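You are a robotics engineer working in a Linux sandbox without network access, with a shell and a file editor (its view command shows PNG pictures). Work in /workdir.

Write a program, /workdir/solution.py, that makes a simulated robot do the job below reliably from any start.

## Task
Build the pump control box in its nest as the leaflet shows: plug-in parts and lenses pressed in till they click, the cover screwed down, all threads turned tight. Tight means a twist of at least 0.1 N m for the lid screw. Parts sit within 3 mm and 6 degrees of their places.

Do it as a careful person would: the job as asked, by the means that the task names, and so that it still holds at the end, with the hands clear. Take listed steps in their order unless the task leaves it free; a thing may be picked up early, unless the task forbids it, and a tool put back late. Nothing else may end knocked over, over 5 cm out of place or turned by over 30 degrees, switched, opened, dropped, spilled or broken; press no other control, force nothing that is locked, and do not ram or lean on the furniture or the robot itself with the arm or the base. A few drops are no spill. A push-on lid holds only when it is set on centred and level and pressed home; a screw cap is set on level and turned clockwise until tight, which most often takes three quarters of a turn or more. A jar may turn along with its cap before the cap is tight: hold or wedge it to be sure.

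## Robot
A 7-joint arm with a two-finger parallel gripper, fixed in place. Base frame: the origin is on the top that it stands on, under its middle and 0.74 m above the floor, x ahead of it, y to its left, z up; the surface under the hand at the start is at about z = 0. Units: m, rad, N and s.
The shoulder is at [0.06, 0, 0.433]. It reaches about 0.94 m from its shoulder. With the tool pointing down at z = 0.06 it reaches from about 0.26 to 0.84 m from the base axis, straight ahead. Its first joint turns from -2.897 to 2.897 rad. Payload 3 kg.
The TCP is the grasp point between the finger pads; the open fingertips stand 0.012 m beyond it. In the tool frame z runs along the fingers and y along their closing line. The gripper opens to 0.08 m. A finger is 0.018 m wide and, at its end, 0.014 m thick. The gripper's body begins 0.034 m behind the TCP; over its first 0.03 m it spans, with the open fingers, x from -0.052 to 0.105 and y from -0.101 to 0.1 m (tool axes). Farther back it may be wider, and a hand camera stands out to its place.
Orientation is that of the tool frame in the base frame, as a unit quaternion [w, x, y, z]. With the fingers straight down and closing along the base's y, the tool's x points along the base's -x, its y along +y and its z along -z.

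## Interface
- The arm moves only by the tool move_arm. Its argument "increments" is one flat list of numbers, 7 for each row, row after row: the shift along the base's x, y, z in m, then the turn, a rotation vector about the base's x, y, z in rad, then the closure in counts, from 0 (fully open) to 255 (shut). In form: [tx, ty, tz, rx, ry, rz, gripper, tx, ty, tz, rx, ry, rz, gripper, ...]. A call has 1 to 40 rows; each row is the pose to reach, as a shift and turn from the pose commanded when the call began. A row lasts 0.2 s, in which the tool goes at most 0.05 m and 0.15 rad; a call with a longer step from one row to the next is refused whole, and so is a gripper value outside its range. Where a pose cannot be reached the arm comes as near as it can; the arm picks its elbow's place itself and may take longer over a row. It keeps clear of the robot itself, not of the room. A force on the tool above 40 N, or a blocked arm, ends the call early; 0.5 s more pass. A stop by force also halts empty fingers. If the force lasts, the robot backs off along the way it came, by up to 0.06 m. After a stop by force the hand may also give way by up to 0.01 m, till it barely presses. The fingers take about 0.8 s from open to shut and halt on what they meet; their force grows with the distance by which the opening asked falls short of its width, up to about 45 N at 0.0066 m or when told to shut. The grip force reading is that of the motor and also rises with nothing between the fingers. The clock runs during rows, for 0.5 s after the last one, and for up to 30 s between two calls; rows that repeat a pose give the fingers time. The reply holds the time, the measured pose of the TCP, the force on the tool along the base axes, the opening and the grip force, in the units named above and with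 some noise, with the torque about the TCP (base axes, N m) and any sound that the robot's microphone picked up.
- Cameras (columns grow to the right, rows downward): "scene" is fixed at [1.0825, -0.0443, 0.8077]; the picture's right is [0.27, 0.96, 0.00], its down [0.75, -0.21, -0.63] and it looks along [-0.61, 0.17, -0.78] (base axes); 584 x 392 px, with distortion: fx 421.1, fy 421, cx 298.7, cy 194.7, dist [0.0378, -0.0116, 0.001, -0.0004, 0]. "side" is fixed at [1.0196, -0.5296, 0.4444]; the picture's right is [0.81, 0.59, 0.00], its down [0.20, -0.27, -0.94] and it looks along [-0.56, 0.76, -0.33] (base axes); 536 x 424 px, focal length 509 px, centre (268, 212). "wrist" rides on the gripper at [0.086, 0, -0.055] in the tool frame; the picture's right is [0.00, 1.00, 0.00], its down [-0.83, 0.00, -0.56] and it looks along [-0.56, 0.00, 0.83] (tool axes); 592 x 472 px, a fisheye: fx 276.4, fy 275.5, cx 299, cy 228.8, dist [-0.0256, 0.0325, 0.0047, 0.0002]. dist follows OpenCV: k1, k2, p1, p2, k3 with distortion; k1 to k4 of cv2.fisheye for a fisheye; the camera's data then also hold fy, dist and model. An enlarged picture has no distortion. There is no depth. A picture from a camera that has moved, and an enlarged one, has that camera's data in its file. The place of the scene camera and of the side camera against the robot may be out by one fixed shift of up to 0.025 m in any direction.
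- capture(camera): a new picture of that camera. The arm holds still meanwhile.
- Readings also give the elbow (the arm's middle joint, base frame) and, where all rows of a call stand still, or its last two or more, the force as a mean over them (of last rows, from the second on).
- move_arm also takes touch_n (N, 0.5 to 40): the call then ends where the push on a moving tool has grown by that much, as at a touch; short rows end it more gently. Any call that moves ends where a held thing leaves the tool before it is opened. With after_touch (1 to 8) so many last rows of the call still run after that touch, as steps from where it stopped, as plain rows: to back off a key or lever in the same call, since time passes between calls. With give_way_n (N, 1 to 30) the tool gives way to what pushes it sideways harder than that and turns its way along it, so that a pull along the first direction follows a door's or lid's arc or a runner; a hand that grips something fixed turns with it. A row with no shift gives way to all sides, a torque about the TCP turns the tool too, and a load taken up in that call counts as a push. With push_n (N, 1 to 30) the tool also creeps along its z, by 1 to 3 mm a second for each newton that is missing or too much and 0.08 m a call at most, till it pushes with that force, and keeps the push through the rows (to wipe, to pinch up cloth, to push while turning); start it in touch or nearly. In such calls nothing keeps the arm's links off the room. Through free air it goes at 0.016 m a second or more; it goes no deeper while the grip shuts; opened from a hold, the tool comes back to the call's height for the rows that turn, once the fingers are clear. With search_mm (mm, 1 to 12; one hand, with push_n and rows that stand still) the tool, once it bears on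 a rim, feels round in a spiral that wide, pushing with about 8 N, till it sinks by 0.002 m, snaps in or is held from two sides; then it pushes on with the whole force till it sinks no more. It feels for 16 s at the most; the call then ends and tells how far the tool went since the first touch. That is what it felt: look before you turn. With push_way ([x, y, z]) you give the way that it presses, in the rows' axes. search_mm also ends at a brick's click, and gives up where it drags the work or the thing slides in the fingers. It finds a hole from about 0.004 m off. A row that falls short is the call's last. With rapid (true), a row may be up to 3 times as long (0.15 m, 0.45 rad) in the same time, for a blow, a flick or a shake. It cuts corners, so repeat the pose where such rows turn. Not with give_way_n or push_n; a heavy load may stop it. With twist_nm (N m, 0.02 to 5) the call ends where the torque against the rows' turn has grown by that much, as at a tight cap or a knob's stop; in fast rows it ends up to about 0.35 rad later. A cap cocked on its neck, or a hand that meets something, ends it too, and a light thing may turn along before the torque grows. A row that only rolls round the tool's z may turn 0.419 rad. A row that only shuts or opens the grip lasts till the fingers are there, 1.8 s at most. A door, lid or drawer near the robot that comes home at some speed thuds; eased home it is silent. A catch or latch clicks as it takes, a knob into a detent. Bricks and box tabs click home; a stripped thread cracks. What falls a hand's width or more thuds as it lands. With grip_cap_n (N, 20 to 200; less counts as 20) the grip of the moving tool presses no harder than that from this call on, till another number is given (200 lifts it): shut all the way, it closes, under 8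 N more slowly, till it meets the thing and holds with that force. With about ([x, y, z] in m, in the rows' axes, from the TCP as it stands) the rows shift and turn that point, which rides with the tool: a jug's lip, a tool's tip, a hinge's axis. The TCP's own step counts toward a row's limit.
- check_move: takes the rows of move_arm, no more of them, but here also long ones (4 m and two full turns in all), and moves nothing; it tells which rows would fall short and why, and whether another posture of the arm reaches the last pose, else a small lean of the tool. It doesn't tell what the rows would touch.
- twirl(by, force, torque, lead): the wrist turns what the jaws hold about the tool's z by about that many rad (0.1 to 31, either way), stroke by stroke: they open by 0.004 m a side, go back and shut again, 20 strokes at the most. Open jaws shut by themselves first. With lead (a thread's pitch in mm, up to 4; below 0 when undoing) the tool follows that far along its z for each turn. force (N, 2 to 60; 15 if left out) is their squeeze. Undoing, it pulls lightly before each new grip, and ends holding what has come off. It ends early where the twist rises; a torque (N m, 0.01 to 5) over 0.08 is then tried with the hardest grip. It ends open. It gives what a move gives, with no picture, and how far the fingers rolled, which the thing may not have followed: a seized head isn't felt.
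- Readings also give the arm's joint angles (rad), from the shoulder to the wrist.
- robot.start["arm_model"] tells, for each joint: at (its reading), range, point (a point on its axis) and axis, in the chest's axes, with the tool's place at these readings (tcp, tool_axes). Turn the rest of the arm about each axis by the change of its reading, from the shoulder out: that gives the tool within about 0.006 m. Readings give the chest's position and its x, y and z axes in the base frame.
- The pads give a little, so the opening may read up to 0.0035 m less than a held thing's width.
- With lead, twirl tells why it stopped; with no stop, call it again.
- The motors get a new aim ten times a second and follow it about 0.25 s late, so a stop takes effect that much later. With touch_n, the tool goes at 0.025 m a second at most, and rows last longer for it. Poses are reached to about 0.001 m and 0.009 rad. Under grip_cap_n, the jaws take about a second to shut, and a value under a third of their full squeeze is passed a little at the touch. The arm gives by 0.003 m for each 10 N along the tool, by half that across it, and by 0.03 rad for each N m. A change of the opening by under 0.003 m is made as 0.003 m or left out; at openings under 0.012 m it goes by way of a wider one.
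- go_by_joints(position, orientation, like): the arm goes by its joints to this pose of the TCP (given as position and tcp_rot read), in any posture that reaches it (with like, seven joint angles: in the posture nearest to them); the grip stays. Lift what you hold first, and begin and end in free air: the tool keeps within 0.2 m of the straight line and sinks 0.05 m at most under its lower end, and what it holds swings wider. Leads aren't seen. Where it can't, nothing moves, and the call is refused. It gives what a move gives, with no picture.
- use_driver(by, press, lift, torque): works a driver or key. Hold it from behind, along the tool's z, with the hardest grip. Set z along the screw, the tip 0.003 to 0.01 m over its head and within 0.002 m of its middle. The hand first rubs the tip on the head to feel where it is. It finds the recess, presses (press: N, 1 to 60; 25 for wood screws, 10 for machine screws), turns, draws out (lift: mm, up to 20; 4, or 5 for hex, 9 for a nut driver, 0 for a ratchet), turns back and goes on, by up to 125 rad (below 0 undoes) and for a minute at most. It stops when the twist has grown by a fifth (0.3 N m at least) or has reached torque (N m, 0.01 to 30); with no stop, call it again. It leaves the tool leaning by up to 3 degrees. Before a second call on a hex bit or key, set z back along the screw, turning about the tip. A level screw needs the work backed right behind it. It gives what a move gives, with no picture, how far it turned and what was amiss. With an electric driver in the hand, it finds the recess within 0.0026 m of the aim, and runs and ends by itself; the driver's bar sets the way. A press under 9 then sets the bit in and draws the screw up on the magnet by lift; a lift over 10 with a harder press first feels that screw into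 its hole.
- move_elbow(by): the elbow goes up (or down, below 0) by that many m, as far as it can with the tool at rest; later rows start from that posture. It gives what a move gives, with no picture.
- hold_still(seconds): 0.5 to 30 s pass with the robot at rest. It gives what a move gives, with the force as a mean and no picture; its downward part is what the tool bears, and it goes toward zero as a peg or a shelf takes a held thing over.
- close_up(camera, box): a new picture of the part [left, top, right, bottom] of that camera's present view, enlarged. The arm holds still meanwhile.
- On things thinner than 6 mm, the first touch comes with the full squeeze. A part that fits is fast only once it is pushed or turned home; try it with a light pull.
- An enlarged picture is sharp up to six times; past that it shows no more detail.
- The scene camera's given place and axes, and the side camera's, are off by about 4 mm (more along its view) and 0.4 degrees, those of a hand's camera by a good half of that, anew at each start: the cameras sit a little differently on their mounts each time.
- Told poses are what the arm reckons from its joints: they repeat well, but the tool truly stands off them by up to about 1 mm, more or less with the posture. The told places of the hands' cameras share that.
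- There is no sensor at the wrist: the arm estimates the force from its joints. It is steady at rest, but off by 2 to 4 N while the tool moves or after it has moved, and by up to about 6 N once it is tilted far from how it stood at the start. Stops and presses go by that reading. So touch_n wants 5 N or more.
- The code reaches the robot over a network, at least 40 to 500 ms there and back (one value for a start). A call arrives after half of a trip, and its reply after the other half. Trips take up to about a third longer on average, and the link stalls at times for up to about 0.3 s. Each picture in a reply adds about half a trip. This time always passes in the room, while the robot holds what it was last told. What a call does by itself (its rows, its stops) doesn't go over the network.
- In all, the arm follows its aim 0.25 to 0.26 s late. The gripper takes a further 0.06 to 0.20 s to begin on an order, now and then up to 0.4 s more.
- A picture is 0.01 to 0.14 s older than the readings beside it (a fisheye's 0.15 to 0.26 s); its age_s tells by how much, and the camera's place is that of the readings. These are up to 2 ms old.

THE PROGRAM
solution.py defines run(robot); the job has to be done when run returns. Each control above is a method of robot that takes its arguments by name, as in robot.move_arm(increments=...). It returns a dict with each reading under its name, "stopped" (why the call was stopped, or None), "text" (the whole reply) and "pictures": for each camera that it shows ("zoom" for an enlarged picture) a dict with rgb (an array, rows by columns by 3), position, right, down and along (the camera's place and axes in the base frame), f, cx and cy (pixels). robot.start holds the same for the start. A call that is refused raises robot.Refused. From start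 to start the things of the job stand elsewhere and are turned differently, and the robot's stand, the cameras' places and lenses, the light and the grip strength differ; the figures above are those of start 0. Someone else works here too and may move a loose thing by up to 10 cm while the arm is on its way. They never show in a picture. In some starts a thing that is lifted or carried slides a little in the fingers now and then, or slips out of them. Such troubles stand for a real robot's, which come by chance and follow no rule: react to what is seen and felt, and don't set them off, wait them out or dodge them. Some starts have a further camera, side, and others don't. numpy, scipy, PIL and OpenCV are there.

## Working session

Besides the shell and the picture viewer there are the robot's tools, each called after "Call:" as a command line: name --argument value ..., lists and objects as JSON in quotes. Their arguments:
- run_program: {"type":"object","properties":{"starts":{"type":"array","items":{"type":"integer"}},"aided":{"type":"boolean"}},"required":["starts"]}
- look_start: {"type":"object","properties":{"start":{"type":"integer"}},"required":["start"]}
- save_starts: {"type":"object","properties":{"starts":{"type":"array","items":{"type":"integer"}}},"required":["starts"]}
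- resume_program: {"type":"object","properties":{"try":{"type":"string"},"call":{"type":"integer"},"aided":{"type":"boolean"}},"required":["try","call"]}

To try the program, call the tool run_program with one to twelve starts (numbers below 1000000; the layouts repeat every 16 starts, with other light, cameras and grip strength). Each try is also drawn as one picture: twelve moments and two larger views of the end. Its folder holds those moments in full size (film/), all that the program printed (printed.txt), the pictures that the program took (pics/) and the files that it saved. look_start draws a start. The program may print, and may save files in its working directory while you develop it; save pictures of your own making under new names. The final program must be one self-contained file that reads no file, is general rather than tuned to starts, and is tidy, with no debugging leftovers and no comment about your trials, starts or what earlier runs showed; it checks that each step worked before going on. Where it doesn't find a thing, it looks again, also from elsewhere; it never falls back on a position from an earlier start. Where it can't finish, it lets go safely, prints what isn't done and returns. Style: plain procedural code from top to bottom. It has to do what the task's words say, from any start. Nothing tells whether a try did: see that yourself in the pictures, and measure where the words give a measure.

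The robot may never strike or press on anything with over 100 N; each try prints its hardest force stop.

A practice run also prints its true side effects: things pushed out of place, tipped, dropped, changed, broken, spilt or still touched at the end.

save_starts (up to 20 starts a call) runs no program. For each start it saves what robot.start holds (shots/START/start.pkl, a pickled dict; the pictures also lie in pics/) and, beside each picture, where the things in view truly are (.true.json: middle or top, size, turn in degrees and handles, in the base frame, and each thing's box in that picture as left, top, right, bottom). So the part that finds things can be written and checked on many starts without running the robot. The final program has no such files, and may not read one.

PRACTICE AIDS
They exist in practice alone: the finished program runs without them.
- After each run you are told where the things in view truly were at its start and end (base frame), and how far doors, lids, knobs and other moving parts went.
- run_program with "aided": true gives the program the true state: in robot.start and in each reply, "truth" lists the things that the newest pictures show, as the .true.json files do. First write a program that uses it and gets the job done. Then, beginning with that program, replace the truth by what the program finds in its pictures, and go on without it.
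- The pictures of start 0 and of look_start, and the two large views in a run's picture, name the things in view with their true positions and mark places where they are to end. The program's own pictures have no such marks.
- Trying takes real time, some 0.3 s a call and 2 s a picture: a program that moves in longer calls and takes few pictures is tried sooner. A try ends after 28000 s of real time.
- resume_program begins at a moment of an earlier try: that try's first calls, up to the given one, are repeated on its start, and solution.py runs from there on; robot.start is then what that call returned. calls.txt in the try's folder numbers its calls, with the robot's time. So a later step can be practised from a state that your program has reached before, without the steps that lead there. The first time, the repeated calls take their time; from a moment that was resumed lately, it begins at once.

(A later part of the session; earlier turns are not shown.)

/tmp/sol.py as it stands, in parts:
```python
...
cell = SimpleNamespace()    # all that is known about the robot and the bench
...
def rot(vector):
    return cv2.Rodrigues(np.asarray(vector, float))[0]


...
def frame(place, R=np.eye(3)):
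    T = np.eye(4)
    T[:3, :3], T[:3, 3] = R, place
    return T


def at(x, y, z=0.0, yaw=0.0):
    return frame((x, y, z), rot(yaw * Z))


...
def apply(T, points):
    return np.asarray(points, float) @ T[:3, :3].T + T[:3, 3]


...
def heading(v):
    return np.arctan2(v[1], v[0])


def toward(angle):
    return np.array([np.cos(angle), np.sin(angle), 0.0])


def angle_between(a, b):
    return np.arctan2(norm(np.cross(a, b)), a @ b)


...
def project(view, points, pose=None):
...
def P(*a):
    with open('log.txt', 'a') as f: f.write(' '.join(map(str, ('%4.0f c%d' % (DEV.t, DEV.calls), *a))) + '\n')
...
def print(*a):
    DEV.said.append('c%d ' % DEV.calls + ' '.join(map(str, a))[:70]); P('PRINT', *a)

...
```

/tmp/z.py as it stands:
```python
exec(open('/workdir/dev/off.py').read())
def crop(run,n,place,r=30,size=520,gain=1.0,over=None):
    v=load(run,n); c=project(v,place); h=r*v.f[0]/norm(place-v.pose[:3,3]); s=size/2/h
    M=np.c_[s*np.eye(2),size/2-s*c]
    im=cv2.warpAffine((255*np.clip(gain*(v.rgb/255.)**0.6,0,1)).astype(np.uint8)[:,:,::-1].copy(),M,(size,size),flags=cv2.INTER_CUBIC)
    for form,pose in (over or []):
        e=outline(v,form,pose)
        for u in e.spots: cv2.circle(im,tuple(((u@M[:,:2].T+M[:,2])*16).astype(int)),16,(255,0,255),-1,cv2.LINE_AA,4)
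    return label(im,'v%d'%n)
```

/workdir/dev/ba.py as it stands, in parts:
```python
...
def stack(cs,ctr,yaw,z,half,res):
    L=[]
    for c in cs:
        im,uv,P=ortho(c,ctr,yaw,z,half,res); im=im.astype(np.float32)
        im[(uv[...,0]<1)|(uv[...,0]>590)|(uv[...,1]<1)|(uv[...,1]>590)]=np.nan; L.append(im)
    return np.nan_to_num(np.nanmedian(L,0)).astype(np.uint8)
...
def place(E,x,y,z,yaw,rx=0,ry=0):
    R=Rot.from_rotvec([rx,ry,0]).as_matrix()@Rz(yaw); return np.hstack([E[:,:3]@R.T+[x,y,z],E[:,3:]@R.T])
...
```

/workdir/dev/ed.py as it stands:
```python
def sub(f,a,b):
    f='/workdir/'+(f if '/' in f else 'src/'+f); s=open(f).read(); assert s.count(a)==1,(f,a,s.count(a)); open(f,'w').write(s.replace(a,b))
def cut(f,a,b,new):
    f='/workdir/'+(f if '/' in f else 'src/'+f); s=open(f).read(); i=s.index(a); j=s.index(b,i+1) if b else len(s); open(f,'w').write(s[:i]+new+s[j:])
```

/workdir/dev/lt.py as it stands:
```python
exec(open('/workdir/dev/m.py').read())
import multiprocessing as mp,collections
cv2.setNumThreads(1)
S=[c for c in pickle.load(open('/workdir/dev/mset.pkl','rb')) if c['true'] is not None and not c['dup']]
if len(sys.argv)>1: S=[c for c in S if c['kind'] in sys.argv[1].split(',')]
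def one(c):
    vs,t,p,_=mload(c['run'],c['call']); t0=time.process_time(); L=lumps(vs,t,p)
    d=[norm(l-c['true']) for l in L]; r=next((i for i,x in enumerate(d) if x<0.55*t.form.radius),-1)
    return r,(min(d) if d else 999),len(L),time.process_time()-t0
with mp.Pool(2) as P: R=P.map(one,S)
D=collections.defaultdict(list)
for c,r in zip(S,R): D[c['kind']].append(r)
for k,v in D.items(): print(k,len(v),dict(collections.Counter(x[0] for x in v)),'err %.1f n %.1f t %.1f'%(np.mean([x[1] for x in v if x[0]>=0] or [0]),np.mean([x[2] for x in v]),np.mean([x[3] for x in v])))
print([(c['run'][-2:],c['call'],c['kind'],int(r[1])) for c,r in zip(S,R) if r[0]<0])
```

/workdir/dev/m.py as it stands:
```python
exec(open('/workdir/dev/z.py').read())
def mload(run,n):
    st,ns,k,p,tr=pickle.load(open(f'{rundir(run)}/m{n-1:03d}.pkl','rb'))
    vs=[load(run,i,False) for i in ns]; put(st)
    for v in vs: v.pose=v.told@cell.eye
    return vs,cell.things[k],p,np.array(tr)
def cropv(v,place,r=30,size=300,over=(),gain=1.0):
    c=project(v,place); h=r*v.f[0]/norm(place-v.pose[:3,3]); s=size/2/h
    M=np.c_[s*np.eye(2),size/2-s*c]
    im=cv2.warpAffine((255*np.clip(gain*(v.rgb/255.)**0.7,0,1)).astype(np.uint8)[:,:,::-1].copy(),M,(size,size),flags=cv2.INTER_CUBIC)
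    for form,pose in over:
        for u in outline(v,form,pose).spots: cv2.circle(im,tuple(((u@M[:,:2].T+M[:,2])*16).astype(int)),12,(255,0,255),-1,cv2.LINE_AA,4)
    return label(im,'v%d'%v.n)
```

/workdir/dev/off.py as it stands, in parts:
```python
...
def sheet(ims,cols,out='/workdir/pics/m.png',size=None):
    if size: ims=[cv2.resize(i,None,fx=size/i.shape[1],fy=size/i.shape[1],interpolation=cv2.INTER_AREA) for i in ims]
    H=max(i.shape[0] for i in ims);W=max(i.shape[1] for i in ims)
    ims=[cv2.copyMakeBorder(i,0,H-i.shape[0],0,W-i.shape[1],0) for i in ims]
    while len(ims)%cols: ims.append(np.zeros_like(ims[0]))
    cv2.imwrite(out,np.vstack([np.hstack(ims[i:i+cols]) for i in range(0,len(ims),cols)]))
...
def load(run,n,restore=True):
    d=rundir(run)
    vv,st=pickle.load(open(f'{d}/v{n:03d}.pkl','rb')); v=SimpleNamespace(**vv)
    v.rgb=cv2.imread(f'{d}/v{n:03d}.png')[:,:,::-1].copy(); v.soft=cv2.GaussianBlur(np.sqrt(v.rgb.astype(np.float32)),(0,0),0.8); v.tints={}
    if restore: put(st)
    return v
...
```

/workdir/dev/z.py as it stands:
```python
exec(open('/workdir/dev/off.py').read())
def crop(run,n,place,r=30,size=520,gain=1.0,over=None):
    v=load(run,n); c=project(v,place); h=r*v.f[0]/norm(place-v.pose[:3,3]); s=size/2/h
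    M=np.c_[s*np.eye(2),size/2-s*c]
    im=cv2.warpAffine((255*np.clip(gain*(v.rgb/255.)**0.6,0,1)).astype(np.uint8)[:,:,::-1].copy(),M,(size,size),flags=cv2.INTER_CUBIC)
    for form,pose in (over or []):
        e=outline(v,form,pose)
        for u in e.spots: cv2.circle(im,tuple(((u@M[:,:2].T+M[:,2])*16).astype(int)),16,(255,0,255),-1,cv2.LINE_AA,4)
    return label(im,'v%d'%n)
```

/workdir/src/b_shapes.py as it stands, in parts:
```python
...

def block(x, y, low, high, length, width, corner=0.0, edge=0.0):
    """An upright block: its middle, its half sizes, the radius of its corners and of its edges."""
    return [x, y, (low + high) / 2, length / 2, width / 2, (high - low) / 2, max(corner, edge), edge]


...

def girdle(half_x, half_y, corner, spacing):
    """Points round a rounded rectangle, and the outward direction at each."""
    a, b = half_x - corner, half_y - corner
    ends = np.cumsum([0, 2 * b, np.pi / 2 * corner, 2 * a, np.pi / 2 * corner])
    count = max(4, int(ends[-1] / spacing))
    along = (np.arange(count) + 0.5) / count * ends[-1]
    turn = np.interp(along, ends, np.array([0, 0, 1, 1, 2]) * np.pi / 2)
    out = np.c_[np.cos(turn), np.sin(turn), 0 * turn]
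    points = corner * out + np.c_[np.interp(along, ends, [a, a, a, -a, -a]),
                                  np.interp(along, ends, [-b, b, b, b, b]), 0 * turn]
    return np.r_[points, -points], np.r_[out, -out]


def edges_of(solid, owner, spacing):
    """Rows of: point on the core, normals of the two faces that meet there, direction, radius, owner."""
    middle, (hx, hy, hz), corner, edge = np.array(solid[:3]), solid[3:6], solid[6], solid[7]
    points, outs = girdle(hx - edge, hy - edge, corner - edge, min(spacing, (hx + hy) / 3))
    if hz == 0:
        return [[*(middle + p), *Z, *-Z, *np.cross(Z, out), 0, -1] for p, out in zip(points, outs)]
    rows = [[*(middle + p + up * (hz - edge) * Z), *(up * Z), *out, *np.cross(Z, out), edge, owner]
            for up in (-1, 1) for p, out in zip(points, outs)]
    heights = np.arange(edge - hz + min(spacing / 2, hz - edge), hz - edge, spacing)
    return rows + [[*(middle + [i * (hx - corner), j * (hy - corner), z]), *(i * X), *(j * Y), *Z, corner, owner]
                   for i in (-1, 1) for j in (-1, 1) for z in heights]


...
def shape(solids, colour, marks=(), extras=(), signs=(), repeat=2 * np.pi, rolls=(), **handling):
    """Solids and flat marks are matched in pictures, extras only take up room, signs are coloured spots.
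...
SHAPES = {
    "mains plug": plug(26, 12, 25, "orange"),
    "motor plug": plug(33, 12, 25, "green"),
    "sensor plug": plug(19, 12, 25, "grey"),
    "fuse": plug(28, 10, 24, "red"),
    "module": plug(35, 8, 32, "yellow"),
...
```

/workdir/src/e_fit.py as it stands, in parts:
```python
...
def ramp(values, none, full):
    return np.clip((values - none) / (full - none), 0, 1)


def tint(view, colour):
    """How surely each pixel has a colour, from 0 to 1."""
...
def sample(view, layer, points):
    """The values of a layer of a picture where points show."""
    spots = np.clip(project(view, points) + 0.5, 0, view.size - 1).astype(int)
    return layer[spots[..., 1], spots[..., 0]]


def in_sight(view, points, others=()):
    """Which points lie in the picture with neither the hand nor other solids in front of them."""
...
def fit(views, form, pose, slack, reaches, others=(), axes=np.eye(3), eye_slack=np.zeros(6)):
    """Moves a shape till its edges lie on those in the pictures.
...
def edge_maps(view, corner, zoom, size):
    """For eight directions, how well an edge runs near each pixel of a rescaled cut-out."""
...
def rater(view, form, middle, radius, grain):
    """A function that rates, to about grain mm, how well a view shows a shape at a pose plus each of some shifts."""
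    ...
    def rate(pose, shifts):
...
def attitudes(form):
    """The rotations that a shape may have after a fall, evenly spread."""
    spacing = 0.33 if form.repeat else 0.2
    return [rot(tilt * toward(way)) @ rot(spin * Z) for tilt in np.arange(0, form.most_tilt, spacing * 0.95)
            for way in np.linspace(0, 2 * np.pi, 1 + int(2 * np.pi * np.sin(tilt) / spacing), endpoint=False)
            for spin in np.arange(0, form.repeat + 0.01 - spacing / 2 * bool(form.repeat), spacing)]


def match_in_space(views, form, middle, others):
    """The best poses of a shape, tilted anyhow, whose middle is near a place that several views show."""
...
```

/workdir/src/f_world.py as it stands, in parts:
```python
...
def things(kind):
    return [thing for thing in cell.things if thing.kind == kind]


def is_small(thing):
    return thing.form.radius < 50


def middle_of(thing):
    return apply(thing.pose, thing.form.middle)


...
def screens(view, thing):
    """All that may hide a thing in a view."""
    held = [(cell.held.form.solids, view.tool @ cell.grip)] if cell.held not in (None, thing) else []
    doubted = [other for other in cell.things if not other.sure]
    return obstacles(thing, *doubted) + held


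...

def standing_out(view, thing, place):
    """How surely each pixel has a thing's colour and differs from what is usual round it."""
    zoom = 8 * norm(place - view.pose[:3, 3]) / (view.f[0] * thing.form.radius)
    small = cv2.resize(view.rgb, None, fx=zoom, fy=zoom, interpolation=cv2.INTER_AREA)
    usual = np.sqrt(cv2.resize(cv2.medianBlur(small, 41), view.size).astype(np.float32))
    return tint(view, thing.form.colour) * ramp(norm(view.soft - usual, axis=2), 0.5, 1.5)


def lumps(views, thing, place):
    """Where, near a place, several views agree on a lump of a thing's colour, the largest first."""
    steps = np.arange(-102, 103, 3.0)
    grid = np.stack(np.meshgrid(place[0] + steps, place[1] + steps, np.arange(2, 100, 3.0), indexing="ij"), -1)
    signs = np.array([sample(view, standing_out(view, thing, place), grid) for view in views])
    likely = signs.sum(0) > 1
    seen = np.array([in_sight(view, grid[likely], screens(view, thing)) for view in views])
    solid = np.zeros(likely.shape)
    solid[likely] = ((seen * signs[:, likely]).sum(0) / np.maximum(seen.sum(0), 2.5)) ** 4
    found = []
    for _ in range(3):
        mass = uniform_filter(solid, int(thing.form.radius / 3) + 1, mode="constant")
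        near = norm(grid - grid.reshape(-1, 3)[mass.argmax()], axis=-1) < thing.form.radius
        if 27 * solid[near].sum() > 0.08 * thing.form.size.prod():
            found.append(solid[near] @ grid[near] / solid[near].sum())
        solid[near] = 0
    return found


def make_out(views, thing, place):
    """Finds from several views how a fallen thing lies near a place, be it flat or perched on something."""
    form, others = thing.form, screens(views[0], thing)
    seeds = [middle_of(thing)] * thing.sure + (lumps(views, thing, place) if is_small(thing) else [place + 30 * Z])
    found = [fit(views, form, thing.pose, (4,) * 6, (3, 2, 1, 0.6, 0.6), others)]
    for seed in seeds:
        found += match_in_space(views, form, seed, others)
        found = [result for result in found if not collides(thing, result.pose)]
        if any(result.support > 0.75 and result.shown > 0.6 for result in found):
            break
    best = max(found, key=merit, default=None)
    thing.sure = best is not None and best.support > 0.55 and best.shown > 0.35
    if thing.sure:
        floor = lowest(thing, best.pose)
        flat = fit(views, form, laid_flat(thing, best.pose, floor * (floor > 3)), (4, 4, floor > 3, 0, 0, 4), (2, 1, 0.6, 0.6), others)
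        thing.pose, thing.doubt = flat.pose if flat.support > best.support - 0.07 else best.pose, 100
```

```bash
cd /workdir; cp -r src /tmp/src_039; python3 - <<'E'
exec(open('/workdir/dev/ed.py').read())
cut('f_world.py','def standing_out(','def make_out(','''def standing_out(view, thing, place):
    """How surely each pixel has a thing's colour, differs from what is usual round it, and is not of something longer."""
    def shrunk(layer):
        return cv2.resize(layer, None, fx=zoom, fy=zoom, interpolation=cv2.INTER_AREA)

    zoom = 8 * norm(place - view.pose[:3, 3]) / (view.f[0] * thing.form.radius)
    sure = tint(view, thing.form.colour)
    if not is_small(thing):
        return sure
    usual = np.sqrt(cv2.resize(cv2.medianBlur(shrunk(view.rgb), 41), view.size).astype(np.float32))
    sure = sure * ramp(norm(view.soft - usual, axis=2), 0.5, 1.5).astype(np.float32)
    offsets = np.stack(np.meshgrid(*[np.arange(-14, 15)] * 2), -1)
    rods = [((abs(offsets @ toward(angle)[:2]) < 0.6) & (norm(offsets, axis=2) < 14.5)).astype(np.uint8)
            for angle in np.arange(12) * np.pi / 12]
    long = np.max([cv2.morphologyEx(shrunk(sure), cv2.MORPH_OPEN, rod) for rod in rods], 0)
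    return sure * ramp(cv2.resize(cv2.dilate(long, np.ones((3, 3))), view.size), 0.7, 0.2)


def lumps(views, thing, place):
    """Where, near a place, several views agree on a lump of a thing's colour, the largest first."""
    step = 3.0 if is_small(thing) else 8.0
    steps = step * np.arange(-34, 35)
    grid = np.stack(np.meshgrid(place[0] + steps, place[1] + steps, np.arange(2, 100, step), indexing="ij"), -1)
    signs = np.array([sample(view, standing_out(view, thing, place), grid) for view in views])
    likely = signs.sum(0) > 1
    seen = np.array([in_sight(view, grid[likely], screens(view, thing)) for view in views])
    solid = np.zeros(likely.shape)
    solid[likely] = ((seen * signs[:, likely]).sum(0) / np.maximum(seen.sum(0), 2.5)) ** 4
    found = []
    for _ in range(3):
        mass = uniform_filter(solid, int(thing.form.radius / step) + 1, mode="constant")
        near = norm(grid - grid.reshape(-1, 3)[mass.argmax()], axis=-1) < thing.form.radius
        if step ** 3 * solid[near].sum() > 0.04 * thing.form.size.prod():
            found.append(solid[near] @ grid[near] / solid[near].sum())
        solid[near] = 0
    return found


''')
E
export OMP_NUM_THREADS=1 OPENBLAS_NUM_THREADS=1; time python3 dev/lt.py
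```

```text
grommet 48 {1: 1, 0: 46, -1: 1} err 4.1 n 2.9 t 0.3
board 11 {0: 10, -1: 1} err 22.4 n 1.0 t 0.1
relay 6 {0: 6} err 2.7 n 2.3 t 0.3
capacitor 8 {0: 5, -1: 3} err 6.3 n 2.8 t 1.0
module 10 {0: 10} err 6.0 n 2.3 t 0.2
fuse 19 {0: 19} err 4.1 n 2.4 t 0.2
sensor plug 13 {0: 8, 2: 1, -1: 4} err 6.6 n 2.8 t 0.5
motor plug 9 {0: 8, -1: 1} err 5.6 n 2.7 t 0.4
mains plug 15 {0: 15} err 4.7 n 2.2 t 0.2
screw 10 {1: 1, 0: 6, -1: 3} err 5.1 n 3.0 t 0.4
green lens 7 {0: 7} err 2.9 n 2.0 t 0.2
cover 5 {0: 5} err 22.2 n 2.0 t 0.5
red lens 6 {0: 6} err 2.7 n 2.0 t 0.2
[('48', 455, 'capacitor', 69), ('49', 163, 'screw', 150), ('51', 756, 'motor plug', 12), ('52', 692, 'capacitor', 75), ('52', 1704, 'sensor plug', 98), ('52', 1726, 'sensor plug', 131), ('52', 1759, 'sensor plug', 101), ('53', 357, 'grommet', 23), ('53', 485, 'board', 176), ('54', 424, 'capacitor', 58), ('56', 688, 'sensor plug', 9), ('57', 240, 'screw', 8), ('57', 253, 'screw', 134)]
real	0m32.273s
user	0m59.793s
sys	0m1.682s
```

```bash
cd /workdir; cat > /tmp/a.py <<'E'
exec(open('/workdir/dev/m.py').read())
ims=[]
for run,n in (('39_57',620),('39_59',450),('39_57',473)):
    vs,t,p,tr=mload(run,n); tp=tr[norm(tr-p,axis=1).argmin()]
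    R=max(match_in_space(vs,t.form,tp,[]),key=merit); print(R.support,apply(R.pose,t.form.middle),tp,R.pose[:3,2])
    for v in vs[:4]:
        ims.append(cropv(v,tp,16,370,[(t.form,R.pose)]))
sheet(ims,4)
E
python3 /tmp/a.py
```

```text
0.5106464450491169 [521.03  74.83   7.87] [521.  75.   9.] [0.66 0.13 0.74]
0.5266545721947772 [520.12  69.31   7.76] [520.  69.   9.] [0.69 0.28 0.66]
0.5154138924510421 [444.77  67.17   7.8 ] [443.  67.   9.] [ 0.04 -0.05  1.  ]
```

View /workdir/pics/m.png

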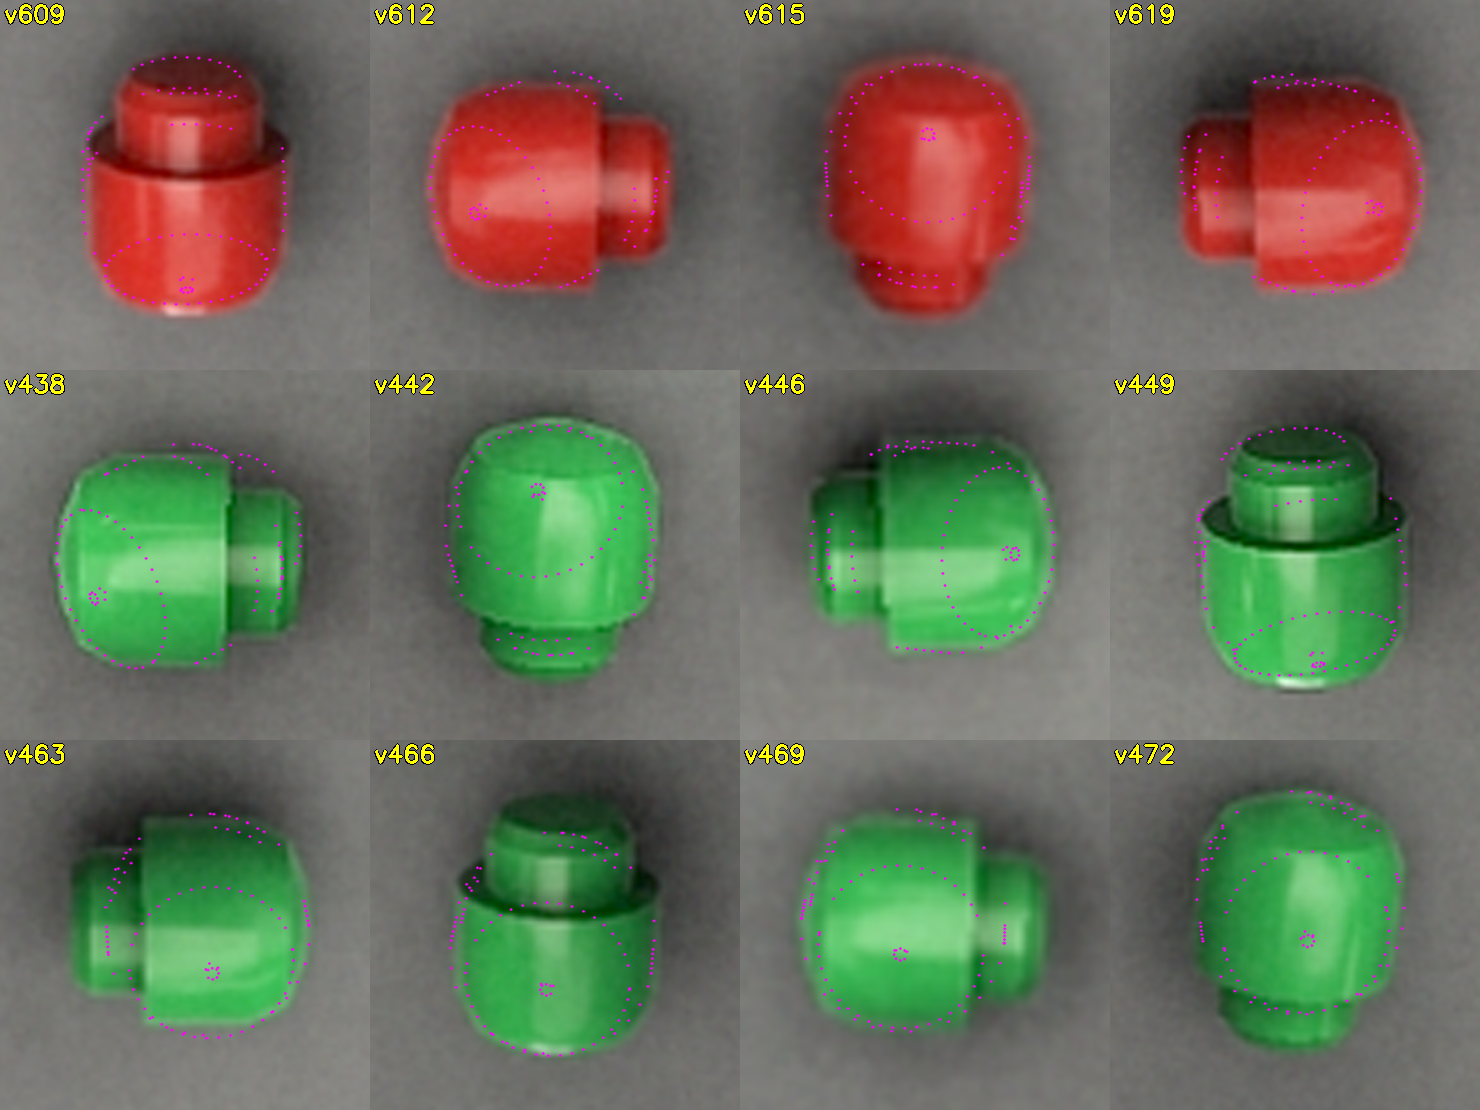

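```bash
cd /workdir; python3 - <<'E'
exec(open('/workdir/dev/ed.py').read())
cut('b_shapes.py','def block(','def girdle(','''def block(x, y, low, high, length, width, corner=0.0, edge=0.0, foot=None):
    """An upright block: its middle, its half sizes, the radius of its corners, of its upper and of its lower edges."""
    return [x, y, (low + high) / 2, length / 2, width / 2, (high - low) / 2, max(corner, edge), edge,
            edge if foot is None else foot]


def drum(x, y, low, high, diameter, edge=0.0, foot=None):
    return block(x, y, low, high, diameter, diameter, diameter / 2, edge, foot)


''')
cut('b_shapes.py','    middle, (hx, hy, hz), corner, edge = np.array','    return rows + [[','''    middle, (hx, hy, hz, corner, edge, foot), rows = np.array(solid[:3]), solid[3:], []
    for up, radius in ((-1, foot), (1, edge)):
        ring = zip(*girdle(hx - radius, hy - radius, corner - radius, min(spacing, (hx + hy) / 3)))
        if hz == 0:
            return [[*(middle + p), *Z, *-Z, *np.cross(Z, out), 0, -1] for p, out in ring]
        rows += [[*(middle + p + up * (hz - radius) * Z), *(up * Z), *out, *np.cross(Z, out), radius, owner] for p, out in ring]
    heights = np.arange(foot - hz + min(spacing / 2, hz - edge), hz - edge, spacing)
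''')
E
cat > /tmp/a.py <<'E'
exec(open('/workdir/dev/m.py').read())
import re
old=SHAPES['red lens']
def build(colour='red',D=17,lo=6,hi=19.5,e=5,d=11.8,f=1.0,z0=0):
    return shape([drum(0,0,lo,hi,D,edge=e,foot=0),drum(0,0,z0,lo,d,foot=f)],colour,repeat=0,rolls=[(90,0,0),(180,0,0)])
cases=[]
for run,n in (('39_57',620),('39_59',450),('39_57',473),('39_59',606)):
    vs,t,p,tr=mload(run,n); tp=tr[norm(tr-p,axis=1).argmin()]; f=build(t.form.colour)
    R=max(match_in_space(vs,f,tp,[]),key=merit); print(R.support,apply(R.pose,f.middle),tp,R.pose[:3,2])
    cases.append(dict(views=vs,pose=R.pose,eye=cell.eye,grey=cell.grey,colour=t.form.colour))
def val(p,upd=False):
    o=[]
    for c in cases:
        cell.eye,cell.grey=c['eye'],c['grey']; r=fit(c['views'],build(c['colour'],**p),c['pose'],(3,)*6,(1,.6,.5,.5)); o.append(r.support)
        if upd: c['pose']=r.pose
    return np.mean(o)
p=dict(D=17,lo=6,hi=19.5,e=5,d=11.8,f=1.0); best=val(p,True)
for k in range(3):
    for n,h in dict(hi=.6,e=1,lo=.4,D=.4,d=.4,f=.6).items():
        h/=2**k
        for it in range(4):
            a,b=val({**p,n:max(p[n]-h,0)}),val({**p,n:p[n]+h})
            if max(a,b)<=best: break
            p[n]+=h if b>a else -h; val(p,True); best=val(p)
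    print(best,p)
ims=[]
for c in cases[:2]:
    cell.eye=c['eye']; f=build(c['colour'],**p); print(apply(c['pose'],f.middle))
    for v in c['views']: ims.append(cropv(v,apply(c['pose'],f.middle),16,300,[(f,c['pose'])]))
sheet(ims,4)
E
python3 /tmp/a.py
```

```text
0.5185108926363942 [522.13  74.93  11.17] [521.  75.   9.] [-0.48 -0.21  0.85]
0.585430442764818 [520.57  69.47   7.37] [520.  69.   9.] [0.65 0.08 0.75]
0.5308083198337484 [444.24  67.21   9.74] [443.  67.   9.] [-0.2  -0.01  0.98]
0.5402084761690353 [521.23  72.85   7.92] [520.  72.   8.] [-0.16  0.03  0.99]
0.5666109844435954 {'D': 17, 'lo': 6, 'hi': 19.5, 'e': 8.0, 'd': 11.8, 'f': 1.0}
0.5782127835422796 {'D': 17, 'lo': 6, 'hi': 19.5, 'e': 8.5, 'd': 11.8, 'f': 1.0}
0.5892561316277968 {'D': 17, 'lo': 6.0, 'hi': 19.5, 'e': 8.5, 'd': 12.0, 'f': 1.0}
[522.1   74.67  11.94]
[520.82  69.45   7.48]
```

View /workdir/pics/m.png

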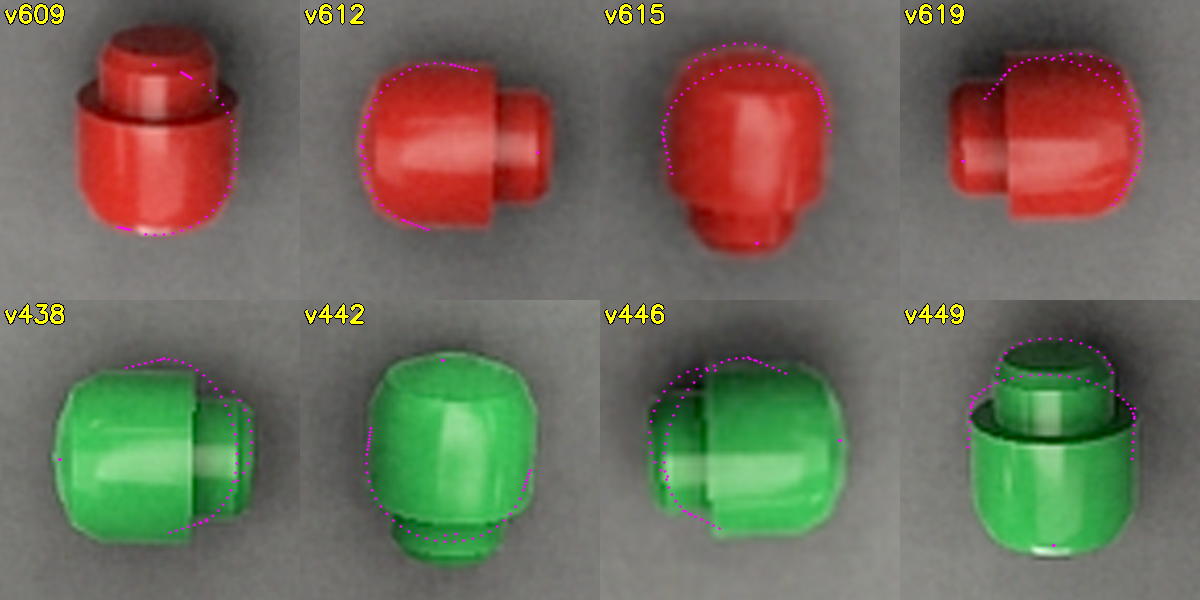

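```bash
cd /workdir; cat > /tmp/a.py <<'E'
exec(open('/workdir/dev/m.py').read())
def build(colour='red',D=17,lo=6,hi=19.5,e=5,d=11.8,f=1.0,z0=0):
    return shape([drum(0,0,lo,hi,D,edge=e,foot=0),drum(0,0,z0,lo,d,foot=f)],colour,repeat=0,rolls=[(90,0,0),(180,0,0)])
ims=[]
for run,n in (('39_57',620),('39_59',450)):
    vs,t,p,tr=mload(run,n); tp=tr[norm(tr-p,axis=1).argmin()]; f=build(t.form.colour)
    Rs=[fit(vs,f,at(tp[0],tp[1],0,y)@f.rests[1],(3,)*6,(2,1,.6,.5)) for y in np.arange(0,6.28,0.4)]
    R=max(Rs,key=merit); print([round(r.support,2) for r in Rs],R.shown,apply(R.pose,f.middle),R.pose[:3,2])
    A=attitudes(f); print(len(A),np.percentile([a[2,2] for a in A],[0,25,50,75,100]),f.most_tilt)
    for v in vs: ims.append(cropv(v,tp,16,300,[(f,R.pose)]))
sheet(ims,4)
E
python3 /tmp/a.py
```

```text
[np.float64(0.34), np.float64(0.32), np.float64(0.36), np.float64(0.42), np.float64(0.66), np.float64(0.66), np.float64(0.41), np.float64(0.36), np.float64(0.42), np.float64(0.39), np.float64(0.31), np.float64(0.38), np.float64(0.43), np.float64(0.4), np.float64(0.34), np.float64(0.34)] 1.0 [521.37  75.18   8.56] [0.99 0.15 0.  ]
339 [-0.99 -0.5   0.05  0.42  1.  ] 3.141592653589793
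[np.float64(0.34), np.float64(0.34), np.float64(0.39), np.float64(0.47), np.float64(0.72), np.float64(0.71), np.float64(0.44), np.float64(0.38), np.float64(0.48), np.float64(0.35), np.float64(0.4), np.float64(0.42), np.float64(0.48), np.float64(0.49), np.float64(0.39), np.float64(0.33)] 1.0 [520.44  69.61   8.36] [0.99 0.15 0.01]
339 [-0.99 -0.5   0.05  0.42  1.  ] 3.141592653589793
```

View /workdir/pics/m.png

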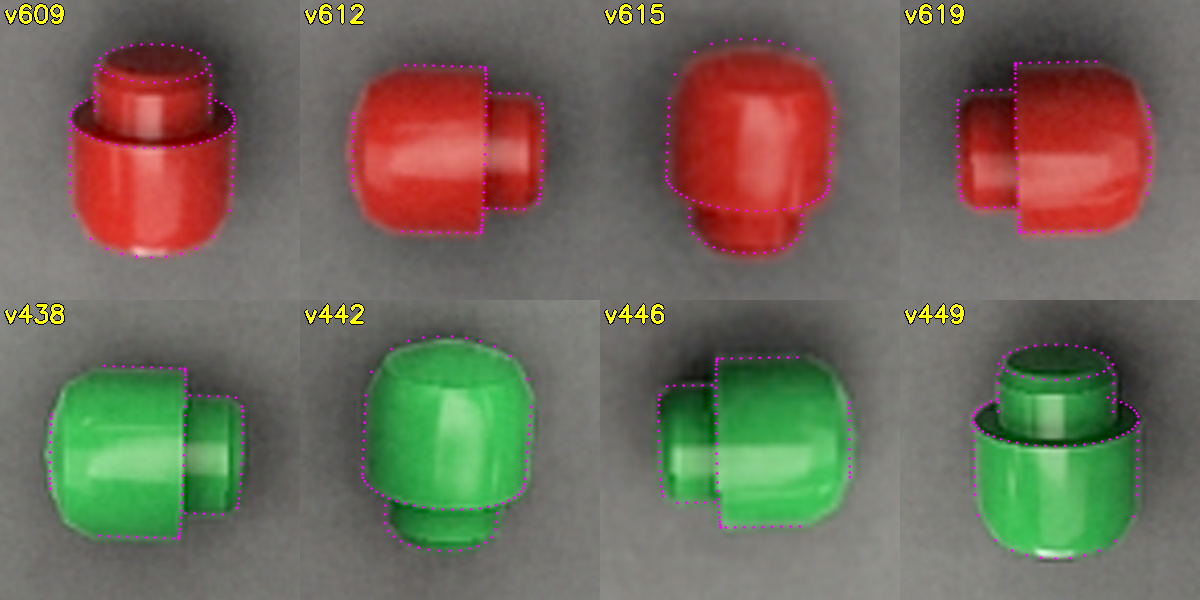

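```bash
cd /workdir; cat > /tmp/a.py <<'E'
exec(open('/workdir/dev/m.py').read())
def build(colour='red',D=17,lo=6,hi=19.5,e=5,d=11.8,f=1.0,z0=0):
    return shape([drum(0,0,lo,hi,D,edge=e,foot=0),drum(0,0,z0,lo,d,foot=f)],colour,repeat=0,rolls=[(90,0,0),(180,0,0)])
for run,n in (('39_57',620),('39_59',450)):
    views,t,p,tr=mload(run,n); middle=tr[norm(tr-p,axis=1).argmin()]; form=build(t.form.colour)
    grain, reach = form.radius / 16, form.radius / 2
    rates = [rater(view, form, middle, reach, grain) for view in views]
    shifts = np.array([shift for shift in itertools.product(np.linspace(-reach, reach, 9), repeat=3) if norm(shift) < 1.1 * reach])
    poses = [frame(middle - R @ form.middle, R) for R in attitudes(form)]
    table = np.array([sum(rate(pose, shifts) for rate in rates) for pose in poses])
    o=np.argsort(-table.max(1)); ang=np.array([np.degrees(angle_between(P[:3,2],np.array([.99,.15,0]))) for P in poses])
    print(ang[o[:30]].round()); print(table.max(1)[o[:30]]); print([(i,ang[k].round(),table[k].max().round(2)) for i,k in enumerate(o) if ang[k]<15])
    print(np.percentile(table.max(1),[0,25,50,75,100]))
    v=views[1]; zoom = norm(middle - v.pose[:3, 3]) / v.f[0] / grain; size = 2 * (int(1.5 * reach / grain) + 80); corner = project(v, middle) - size / 2 / zoom
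    M=edge_maps(v,corner,zoom,size); print(zoom,size)
    sheet([cv2.resize((255*np.clip(m[60:-60,60:-60],0,1)).astype(np.uint8)[...,None]*np.ones(3,np.uint8),(256,256),interpolation=cv2.INTER_NEAREST) for m in M],4)
E
python3 /tmp/a.py
```

```text
[ 58.  58.  46. 123.  90. 100. 112. 121. 110. 134.  98.  49.  92. 119. 107.  77.  80.  68.  36.  88.  70.  64.  49.  37. 115. 131.   8. 112.  73.  82.]
[4.99 4.98 4.97 4.97 4.96 4.95 4.95 4.95 4.92 4.91 4.9  4.89 4.89 4.89 4.89 4.88 4.88 4.88 4.87 4.87 4.87 4.87 4.86 4.86 4.86 4.85 4.84 4.84 4.84 4.83]
[(26, np.float64(8.0), np.float64(4.84)), (41, np.float64(15.0), np.float64(4.76)), (49, np.float64(4.0), np.float64(4.73)), (57, np.float64(15.0), np.float64(4.7)), (70, np.float64(12.0), np.float64(4.66)), (74, np.float64(9.0), np.float64(4.65)), (137, np.float64(14.0), np.float64(4.46))]
[3.79 4.12 4.37 4.6  4.99]
0.4511164597964559 184
[ 46.  58. 112.  58. 123.  90.  49. 134.  49.  98. 100.  36. 107. 112.  37.  73.  96.  77.  68.   8.  70. 119.  92.  88.  98.  38. 121.  62.  15. 103.]
[4.89 4.86 4.85 4.83 4.83 4.83 4.83 4.82 4.81 4.8  4.8  4.79 4.79 4.78 4.78 4.77 4.76 4.76 4.76 4.76 4.76 4.76 4.74 4.74 4.74 4.74 4.73 4.73 4.72 4.72]
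[(19, np.float64(8.0), np.float64(4.76)), (28, np.float64(15.0), np.float64(4.72)), (36, np.float64(4.0), np.float64(4.69)), (39, np.float64(15.0), np.float64(4.68)), (50, np.float64(9.0), np.float64(4.64)), (60, np.float64(12.0), np.float64(4.59)), (123, np.float64(14.0), np.float64(4.4))]
[3.7  4.09 4.31 4.53 4.89]
0.4549568266619183 184
```

View /workdir/pics/m.png

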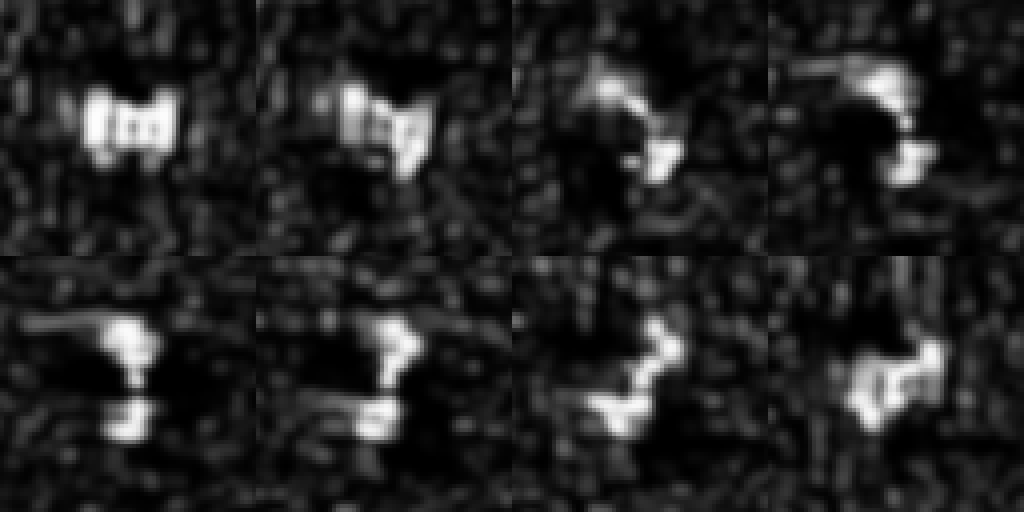

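```bash
cd /workdir; cat > /tmp/a.py <<'E'
exec(open('/workdir/dev/m.py').read())
def build(colour='red',D=17,lo=6,hi=19.5,e=5,d=11.8,f=1.0,z0=0):
    return shape([drum(0,0,lo,hi,D,edge=e,foot=0),drum(0,0,z0,lo,d,foot=f)],colour,repeat=0,rolls=[(90,0,0),(180,0,0)])
cases=[]
for run,n in (('39_57',620),('39_59',450),('39_57',473),('39_59',606)):
    views,t,p,tr=mload(run,n); middle=lumps(views,t,p)[0]; form=build(t.form.colour)
    R=max([fit(views,form,at(middle[0],middle[1],0,y)@form.rests[1],(3,)*6,(2,1,.6,.5)) for y in np.arange(0,6.28,0.4)],key=merit)
    cases.append(dict(views=views,pose=R.pose,eye=cell.eye,grey=cell.grey,colour=t.form.colour))
    for g,ns in ((16,9),(24,11),(32,13),(40,13)):
        t0=time.process_time()
        grain, reach = form.radius / g, form.radius / 2
        rates = [rater(view, form, middle, reach, grain) for view in views]
        shifts = np.array([shift for shift in itertools.product(np.linspace(-reach, reach, ns), repeat=3) if norm(shift) < 1.1 * reach])
        poses = [frame(middle - A @ form.middle, A) for A in attitudes(form)]
        table = np.array([sum(rate(pose, shifts) for rate in rates) for pose in poses])
        o=np.argsort(-table.max(1)); ang=np.array([np.degrees(angle_between(P[:3,2],R.pose[:3,2])) for P in poses])
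        print(run,n,g,ang[o[:14]].round(),'%.1fs'%(time.process_time()-t0))
def val(p,upd=False):
    o=[]
    for c in cases:
        cell.eye,cell.grey=c['eye'],c['grey']; r=fit(c['views'],build(c['colour'],**p),c['pose'],(3,)*6,(1,.6,.5,.5)); o.append(r.support)
        if upd: c['pose']=r.pose
    return np.mean(o)
p=dict(D=17,lo=6,hi=19.5,e=5,d=11.8,f=1.0); best=val(p,True)
for k in range(3):
    for n,h in dict(hi=.6,e=1,lo=.4,D=.4,d=.4,f=.6).items():
        h/=2**k
        for it in range(4):
            a,b=val({**p,n:max(p[n]-h,0)}),val({**p,n:p[n]+h})
            if max(a,b)<=best: break
            p[n]+=h if b>a else -h; val(p,True); best=val(p)
    print(best,p)
E
python3 /tmp/a.py
```

```text
39_57 620 16 [ 90.  58. 122. 133.  57. 100.  68.  46.  91. 111.  88. 121. 110. 119.] 3.3s
39_57 620 24 [  4.   9. 122. 111.   9. 100. 133. 121.  90.  46.  57. 110.  58. 119.] 5.6s
39_57 620 32 [  4.   9. 122.   9. 111. 121. 100. 110. 119.  46. 107.  15. 133.  15.] 8.7s
39_57 620 40 [  4.   9. 122.   9. 121. 111. 110.  15. 107. 100. 119. 133.  15.  46.] 9.1s
39_59 450 16 [ 46.  57.  90.  15.  35.  58. 122.  14.  48. 100. 133. 111.  98. 106.] 3.2s
39_59 450 24 [  4.   9.  15.  14. 111.   9.  46. 122. 133. 106. 100.  90.  35.  98.] 5.6s
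39_59 450 32 [  4.   9. 111.  15.  14. 122.   9.  46. 133. 106. 100.  90.  98. 110.] 8.7s
39_59 450 40 [  4.   9. 111.  14.  15.   9. 122. 100.  90. 133.  98. 106.  46. 110.] 9.2s
39_57 473 16 [ 56.  89.  47.  99.  45.  90.  97. 121.  67. 132.  78.  72.  34.  68.] 3.2s
39_57 473 24 [  3.   8.  10. 121.  14.  45.  99.  89.  13.  97. 110.  56. 132. 109.] 5.6s
39_57 473 32 [  3.   8.  10. 121.  14. 110.  13. 109. 106. 119.  97. 132.  99.  45.] 8.8s
39_57 473 40 [  3.   8.  10.  14. 110. 121.  13.  99. 132.  97.  45. 109. 106.  34.] 8.9s
39_59 606 16 [100.  90.  58. 123.  47.  58. 134.  36. 112.  92.  69. 107.  99.  49.] 3.2s
39_59 606 24 [  4.   8.  47. 112. 123.   9.  15.  15. 100.  90. 134.  99.  36. 107.] 5.5s
39_59 606 32 [  4.   8. 112.   9. 123.  15.  15.  47. 100. 107. 134. 110.  36. 121.] 8.5s
39_59 606 40 [  4.   8. 112.   9.  15.  15. 123. 134. 107. 100. 110. 121.  47.  36.] 8.6s
0.8312735204344905 {'D': 16.200000000000003, 'lo': 6, 'hi': 19.5, 'e': 7.0, 'd': 11.0, 'f': 1.0}
0.8364197120757397 {'D': 16.200000000000003, 'lo': 6, 'hi': 19.8, 'e': 6.0, 'd': 11.0, 'f': 1.3}
0.8420988124973945 {'D': 16.200000000000003, 'lo': 5.9, 'hi': 19.8, 'e': 6.0, 'd': 11.1, 'f': 1.3}
```

```bash
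cd /workdir; cat > /tmp/a.py <<'E'
exec(open('/workdir/dev/m.py').read())
import re
def build(colour,D=16.3,lo=6,hi=20,e=6.2,d=11.1,f=1.3):
    return shape([drum(0,0,lo,hi,D,edge=e,foot=0),drum(0,0,0,lo,d,foot=f)],colour,repeat=0,rolls=[(90,0,0),(180,0,0)])
ims=[]
for d in sorted(glob.glob('/workdir/runs/03[78]_start*')):
    kind=None; last=None
    for l in open(d+'/log.txt'):
        m=re.search(r'==== (.*) real',l)
        if m: kind=m[1]
        if not kind or 'lens' not in kind: continue
        if ' choose_grip ' in l: last=int(l.split()[1][1:])-1
        m=re.search(r'check_grip v(\d+)',l)
        if m and os.path.exists(f'{d}/v{last:03d}.pkl'):
            o=[]
            try: v=load(d,last)
            except Exception as e: continue
            t=things(kind)[0]; new=build(t.form.colour)
            rs=[fit([v],f,t.pose,(4,4,0,0,0,4),(4,3,2,1,.6,.6),screens(v,t)) for f in (t.form,new)]
            if len(ims)<8: ims.append(cropv(v,middle_of(t),16,250,[(new,rs[1].pose)]))
            v=load(d,int(m[1])); T=v.tool@cell.grip
            qs=[fit([v],f,T,(1,.3,2,0,0,0),(3,2,1,1,.6,.6),axes=rot(heading(v.tool[:3,0])*Z)) for f in (t.form,new)]
            if len(ims)<8: ims.append(cropv(v,apply(T,new.middle),16,250,[(new,qs[1].pose)]))
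            print(d[-10:],kind,'strip %.2f %.2f'%(rs[0].support,rs[1].support),(rs[1].pose-rs[0].pose)[:2,3],'grip %.2f %.2f'%(qs[0].support,qs[1].support),(inv(v.tool)@qs[0].pose-cell.grip)[:3,3],(inv(v.tool)@qs[1].pose-cell.grip)[:3,3])
sheet(ims,4)
E
python3 /tmp/a.py | head -40
```

```text
38_start35 green lens strip 0.70 0.89 [-0.06  0.03] grip 0.76 0.91 [ 1.92  0.61 -1.5 ] [ 1.19  0.64 -1.29]
38_start35 red lens strip 0.70 0.89 [-0.04  0.02] grip 0.67 0.82 [ 1.15  0.84 -0.67] [ 1.06  0.94 -0.85]
38_start39 green lens strip 0.66 0.84 [0.1  0.03] grip 0.78 0.83 [ 1.55 -0.77 -1.78] [ 0.71 -0.6  -1.53]
38_start39 red lens strip 0.70 0.86 [ 0.14 -0.  ] grip 0.71 0.71 [ 1.86 -0.69 -1.16] [ 1.38 -0.67 -1.06]
38_start42 green lens strip 0.70 0.87 [ 0.06 -0.  ] grip 0.77 0.89 [ 1.8   0.33 -1.29] [ 0.97  0.43 -1.01]
38_start42 red lens strip 0.73 0.91 [-0.06 -0.04] grip 0.67 0.74 [ 1.71 -0.07 -1.14] [ 1.11 -0.13 -0.99]
38_start43 green lens strip 0.64 0.85 [0.17 0.02] grip 0.73 0.88 [ 1.6   1.18 -1.37] [ 0.83  1.22 -1.09]
38_start43 red lens strip 0.66 0.86 [0.17 0.  ] grip 0.74 0.82 [ 2.09  1.4  -1.58] [ 1.49  1.42 -1.44]
38_start44 green lens strip 0.70 0.86 [0.09 0.01] grip 0.79 0.89 [ 3.21  0.01 -2.14] [ 2.59 -0.05 -2.01]
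38_start44 red lens strip 0.71 0.85 [0.08 0.04] grip 0.80 0.84 [ 1.62  0.02 -1.38] [ 1.1   0.   -1.28]
38_start46 green lens strip 0.67 0.86 [ 0.08 -0.07] grip 0.78 0.88 [ 1.74  0.05 -1.51] [ 1.3   0.03 -1.43]
38_start46 red lens strip 0.70 0.89 [-0.   -0.02] grip 0.79 0.80 [ 1.71  0.26 -0.97] [ 0.7   0.23 -0.57]
38_start47 green lens strip 0.69 0.87 [ 0.02 -0.  ] grip 0.78 0.92 [ 1.47  0.41 -1.73] [ 0.33  0.38 -1.23]
38_start47 red lens strip 0.73 0.89 [-0.01 -0.04] grip 0.69 0.77 [ 1.14  0.14 -0.88] [ 0.45  0.2  -0.66]
```

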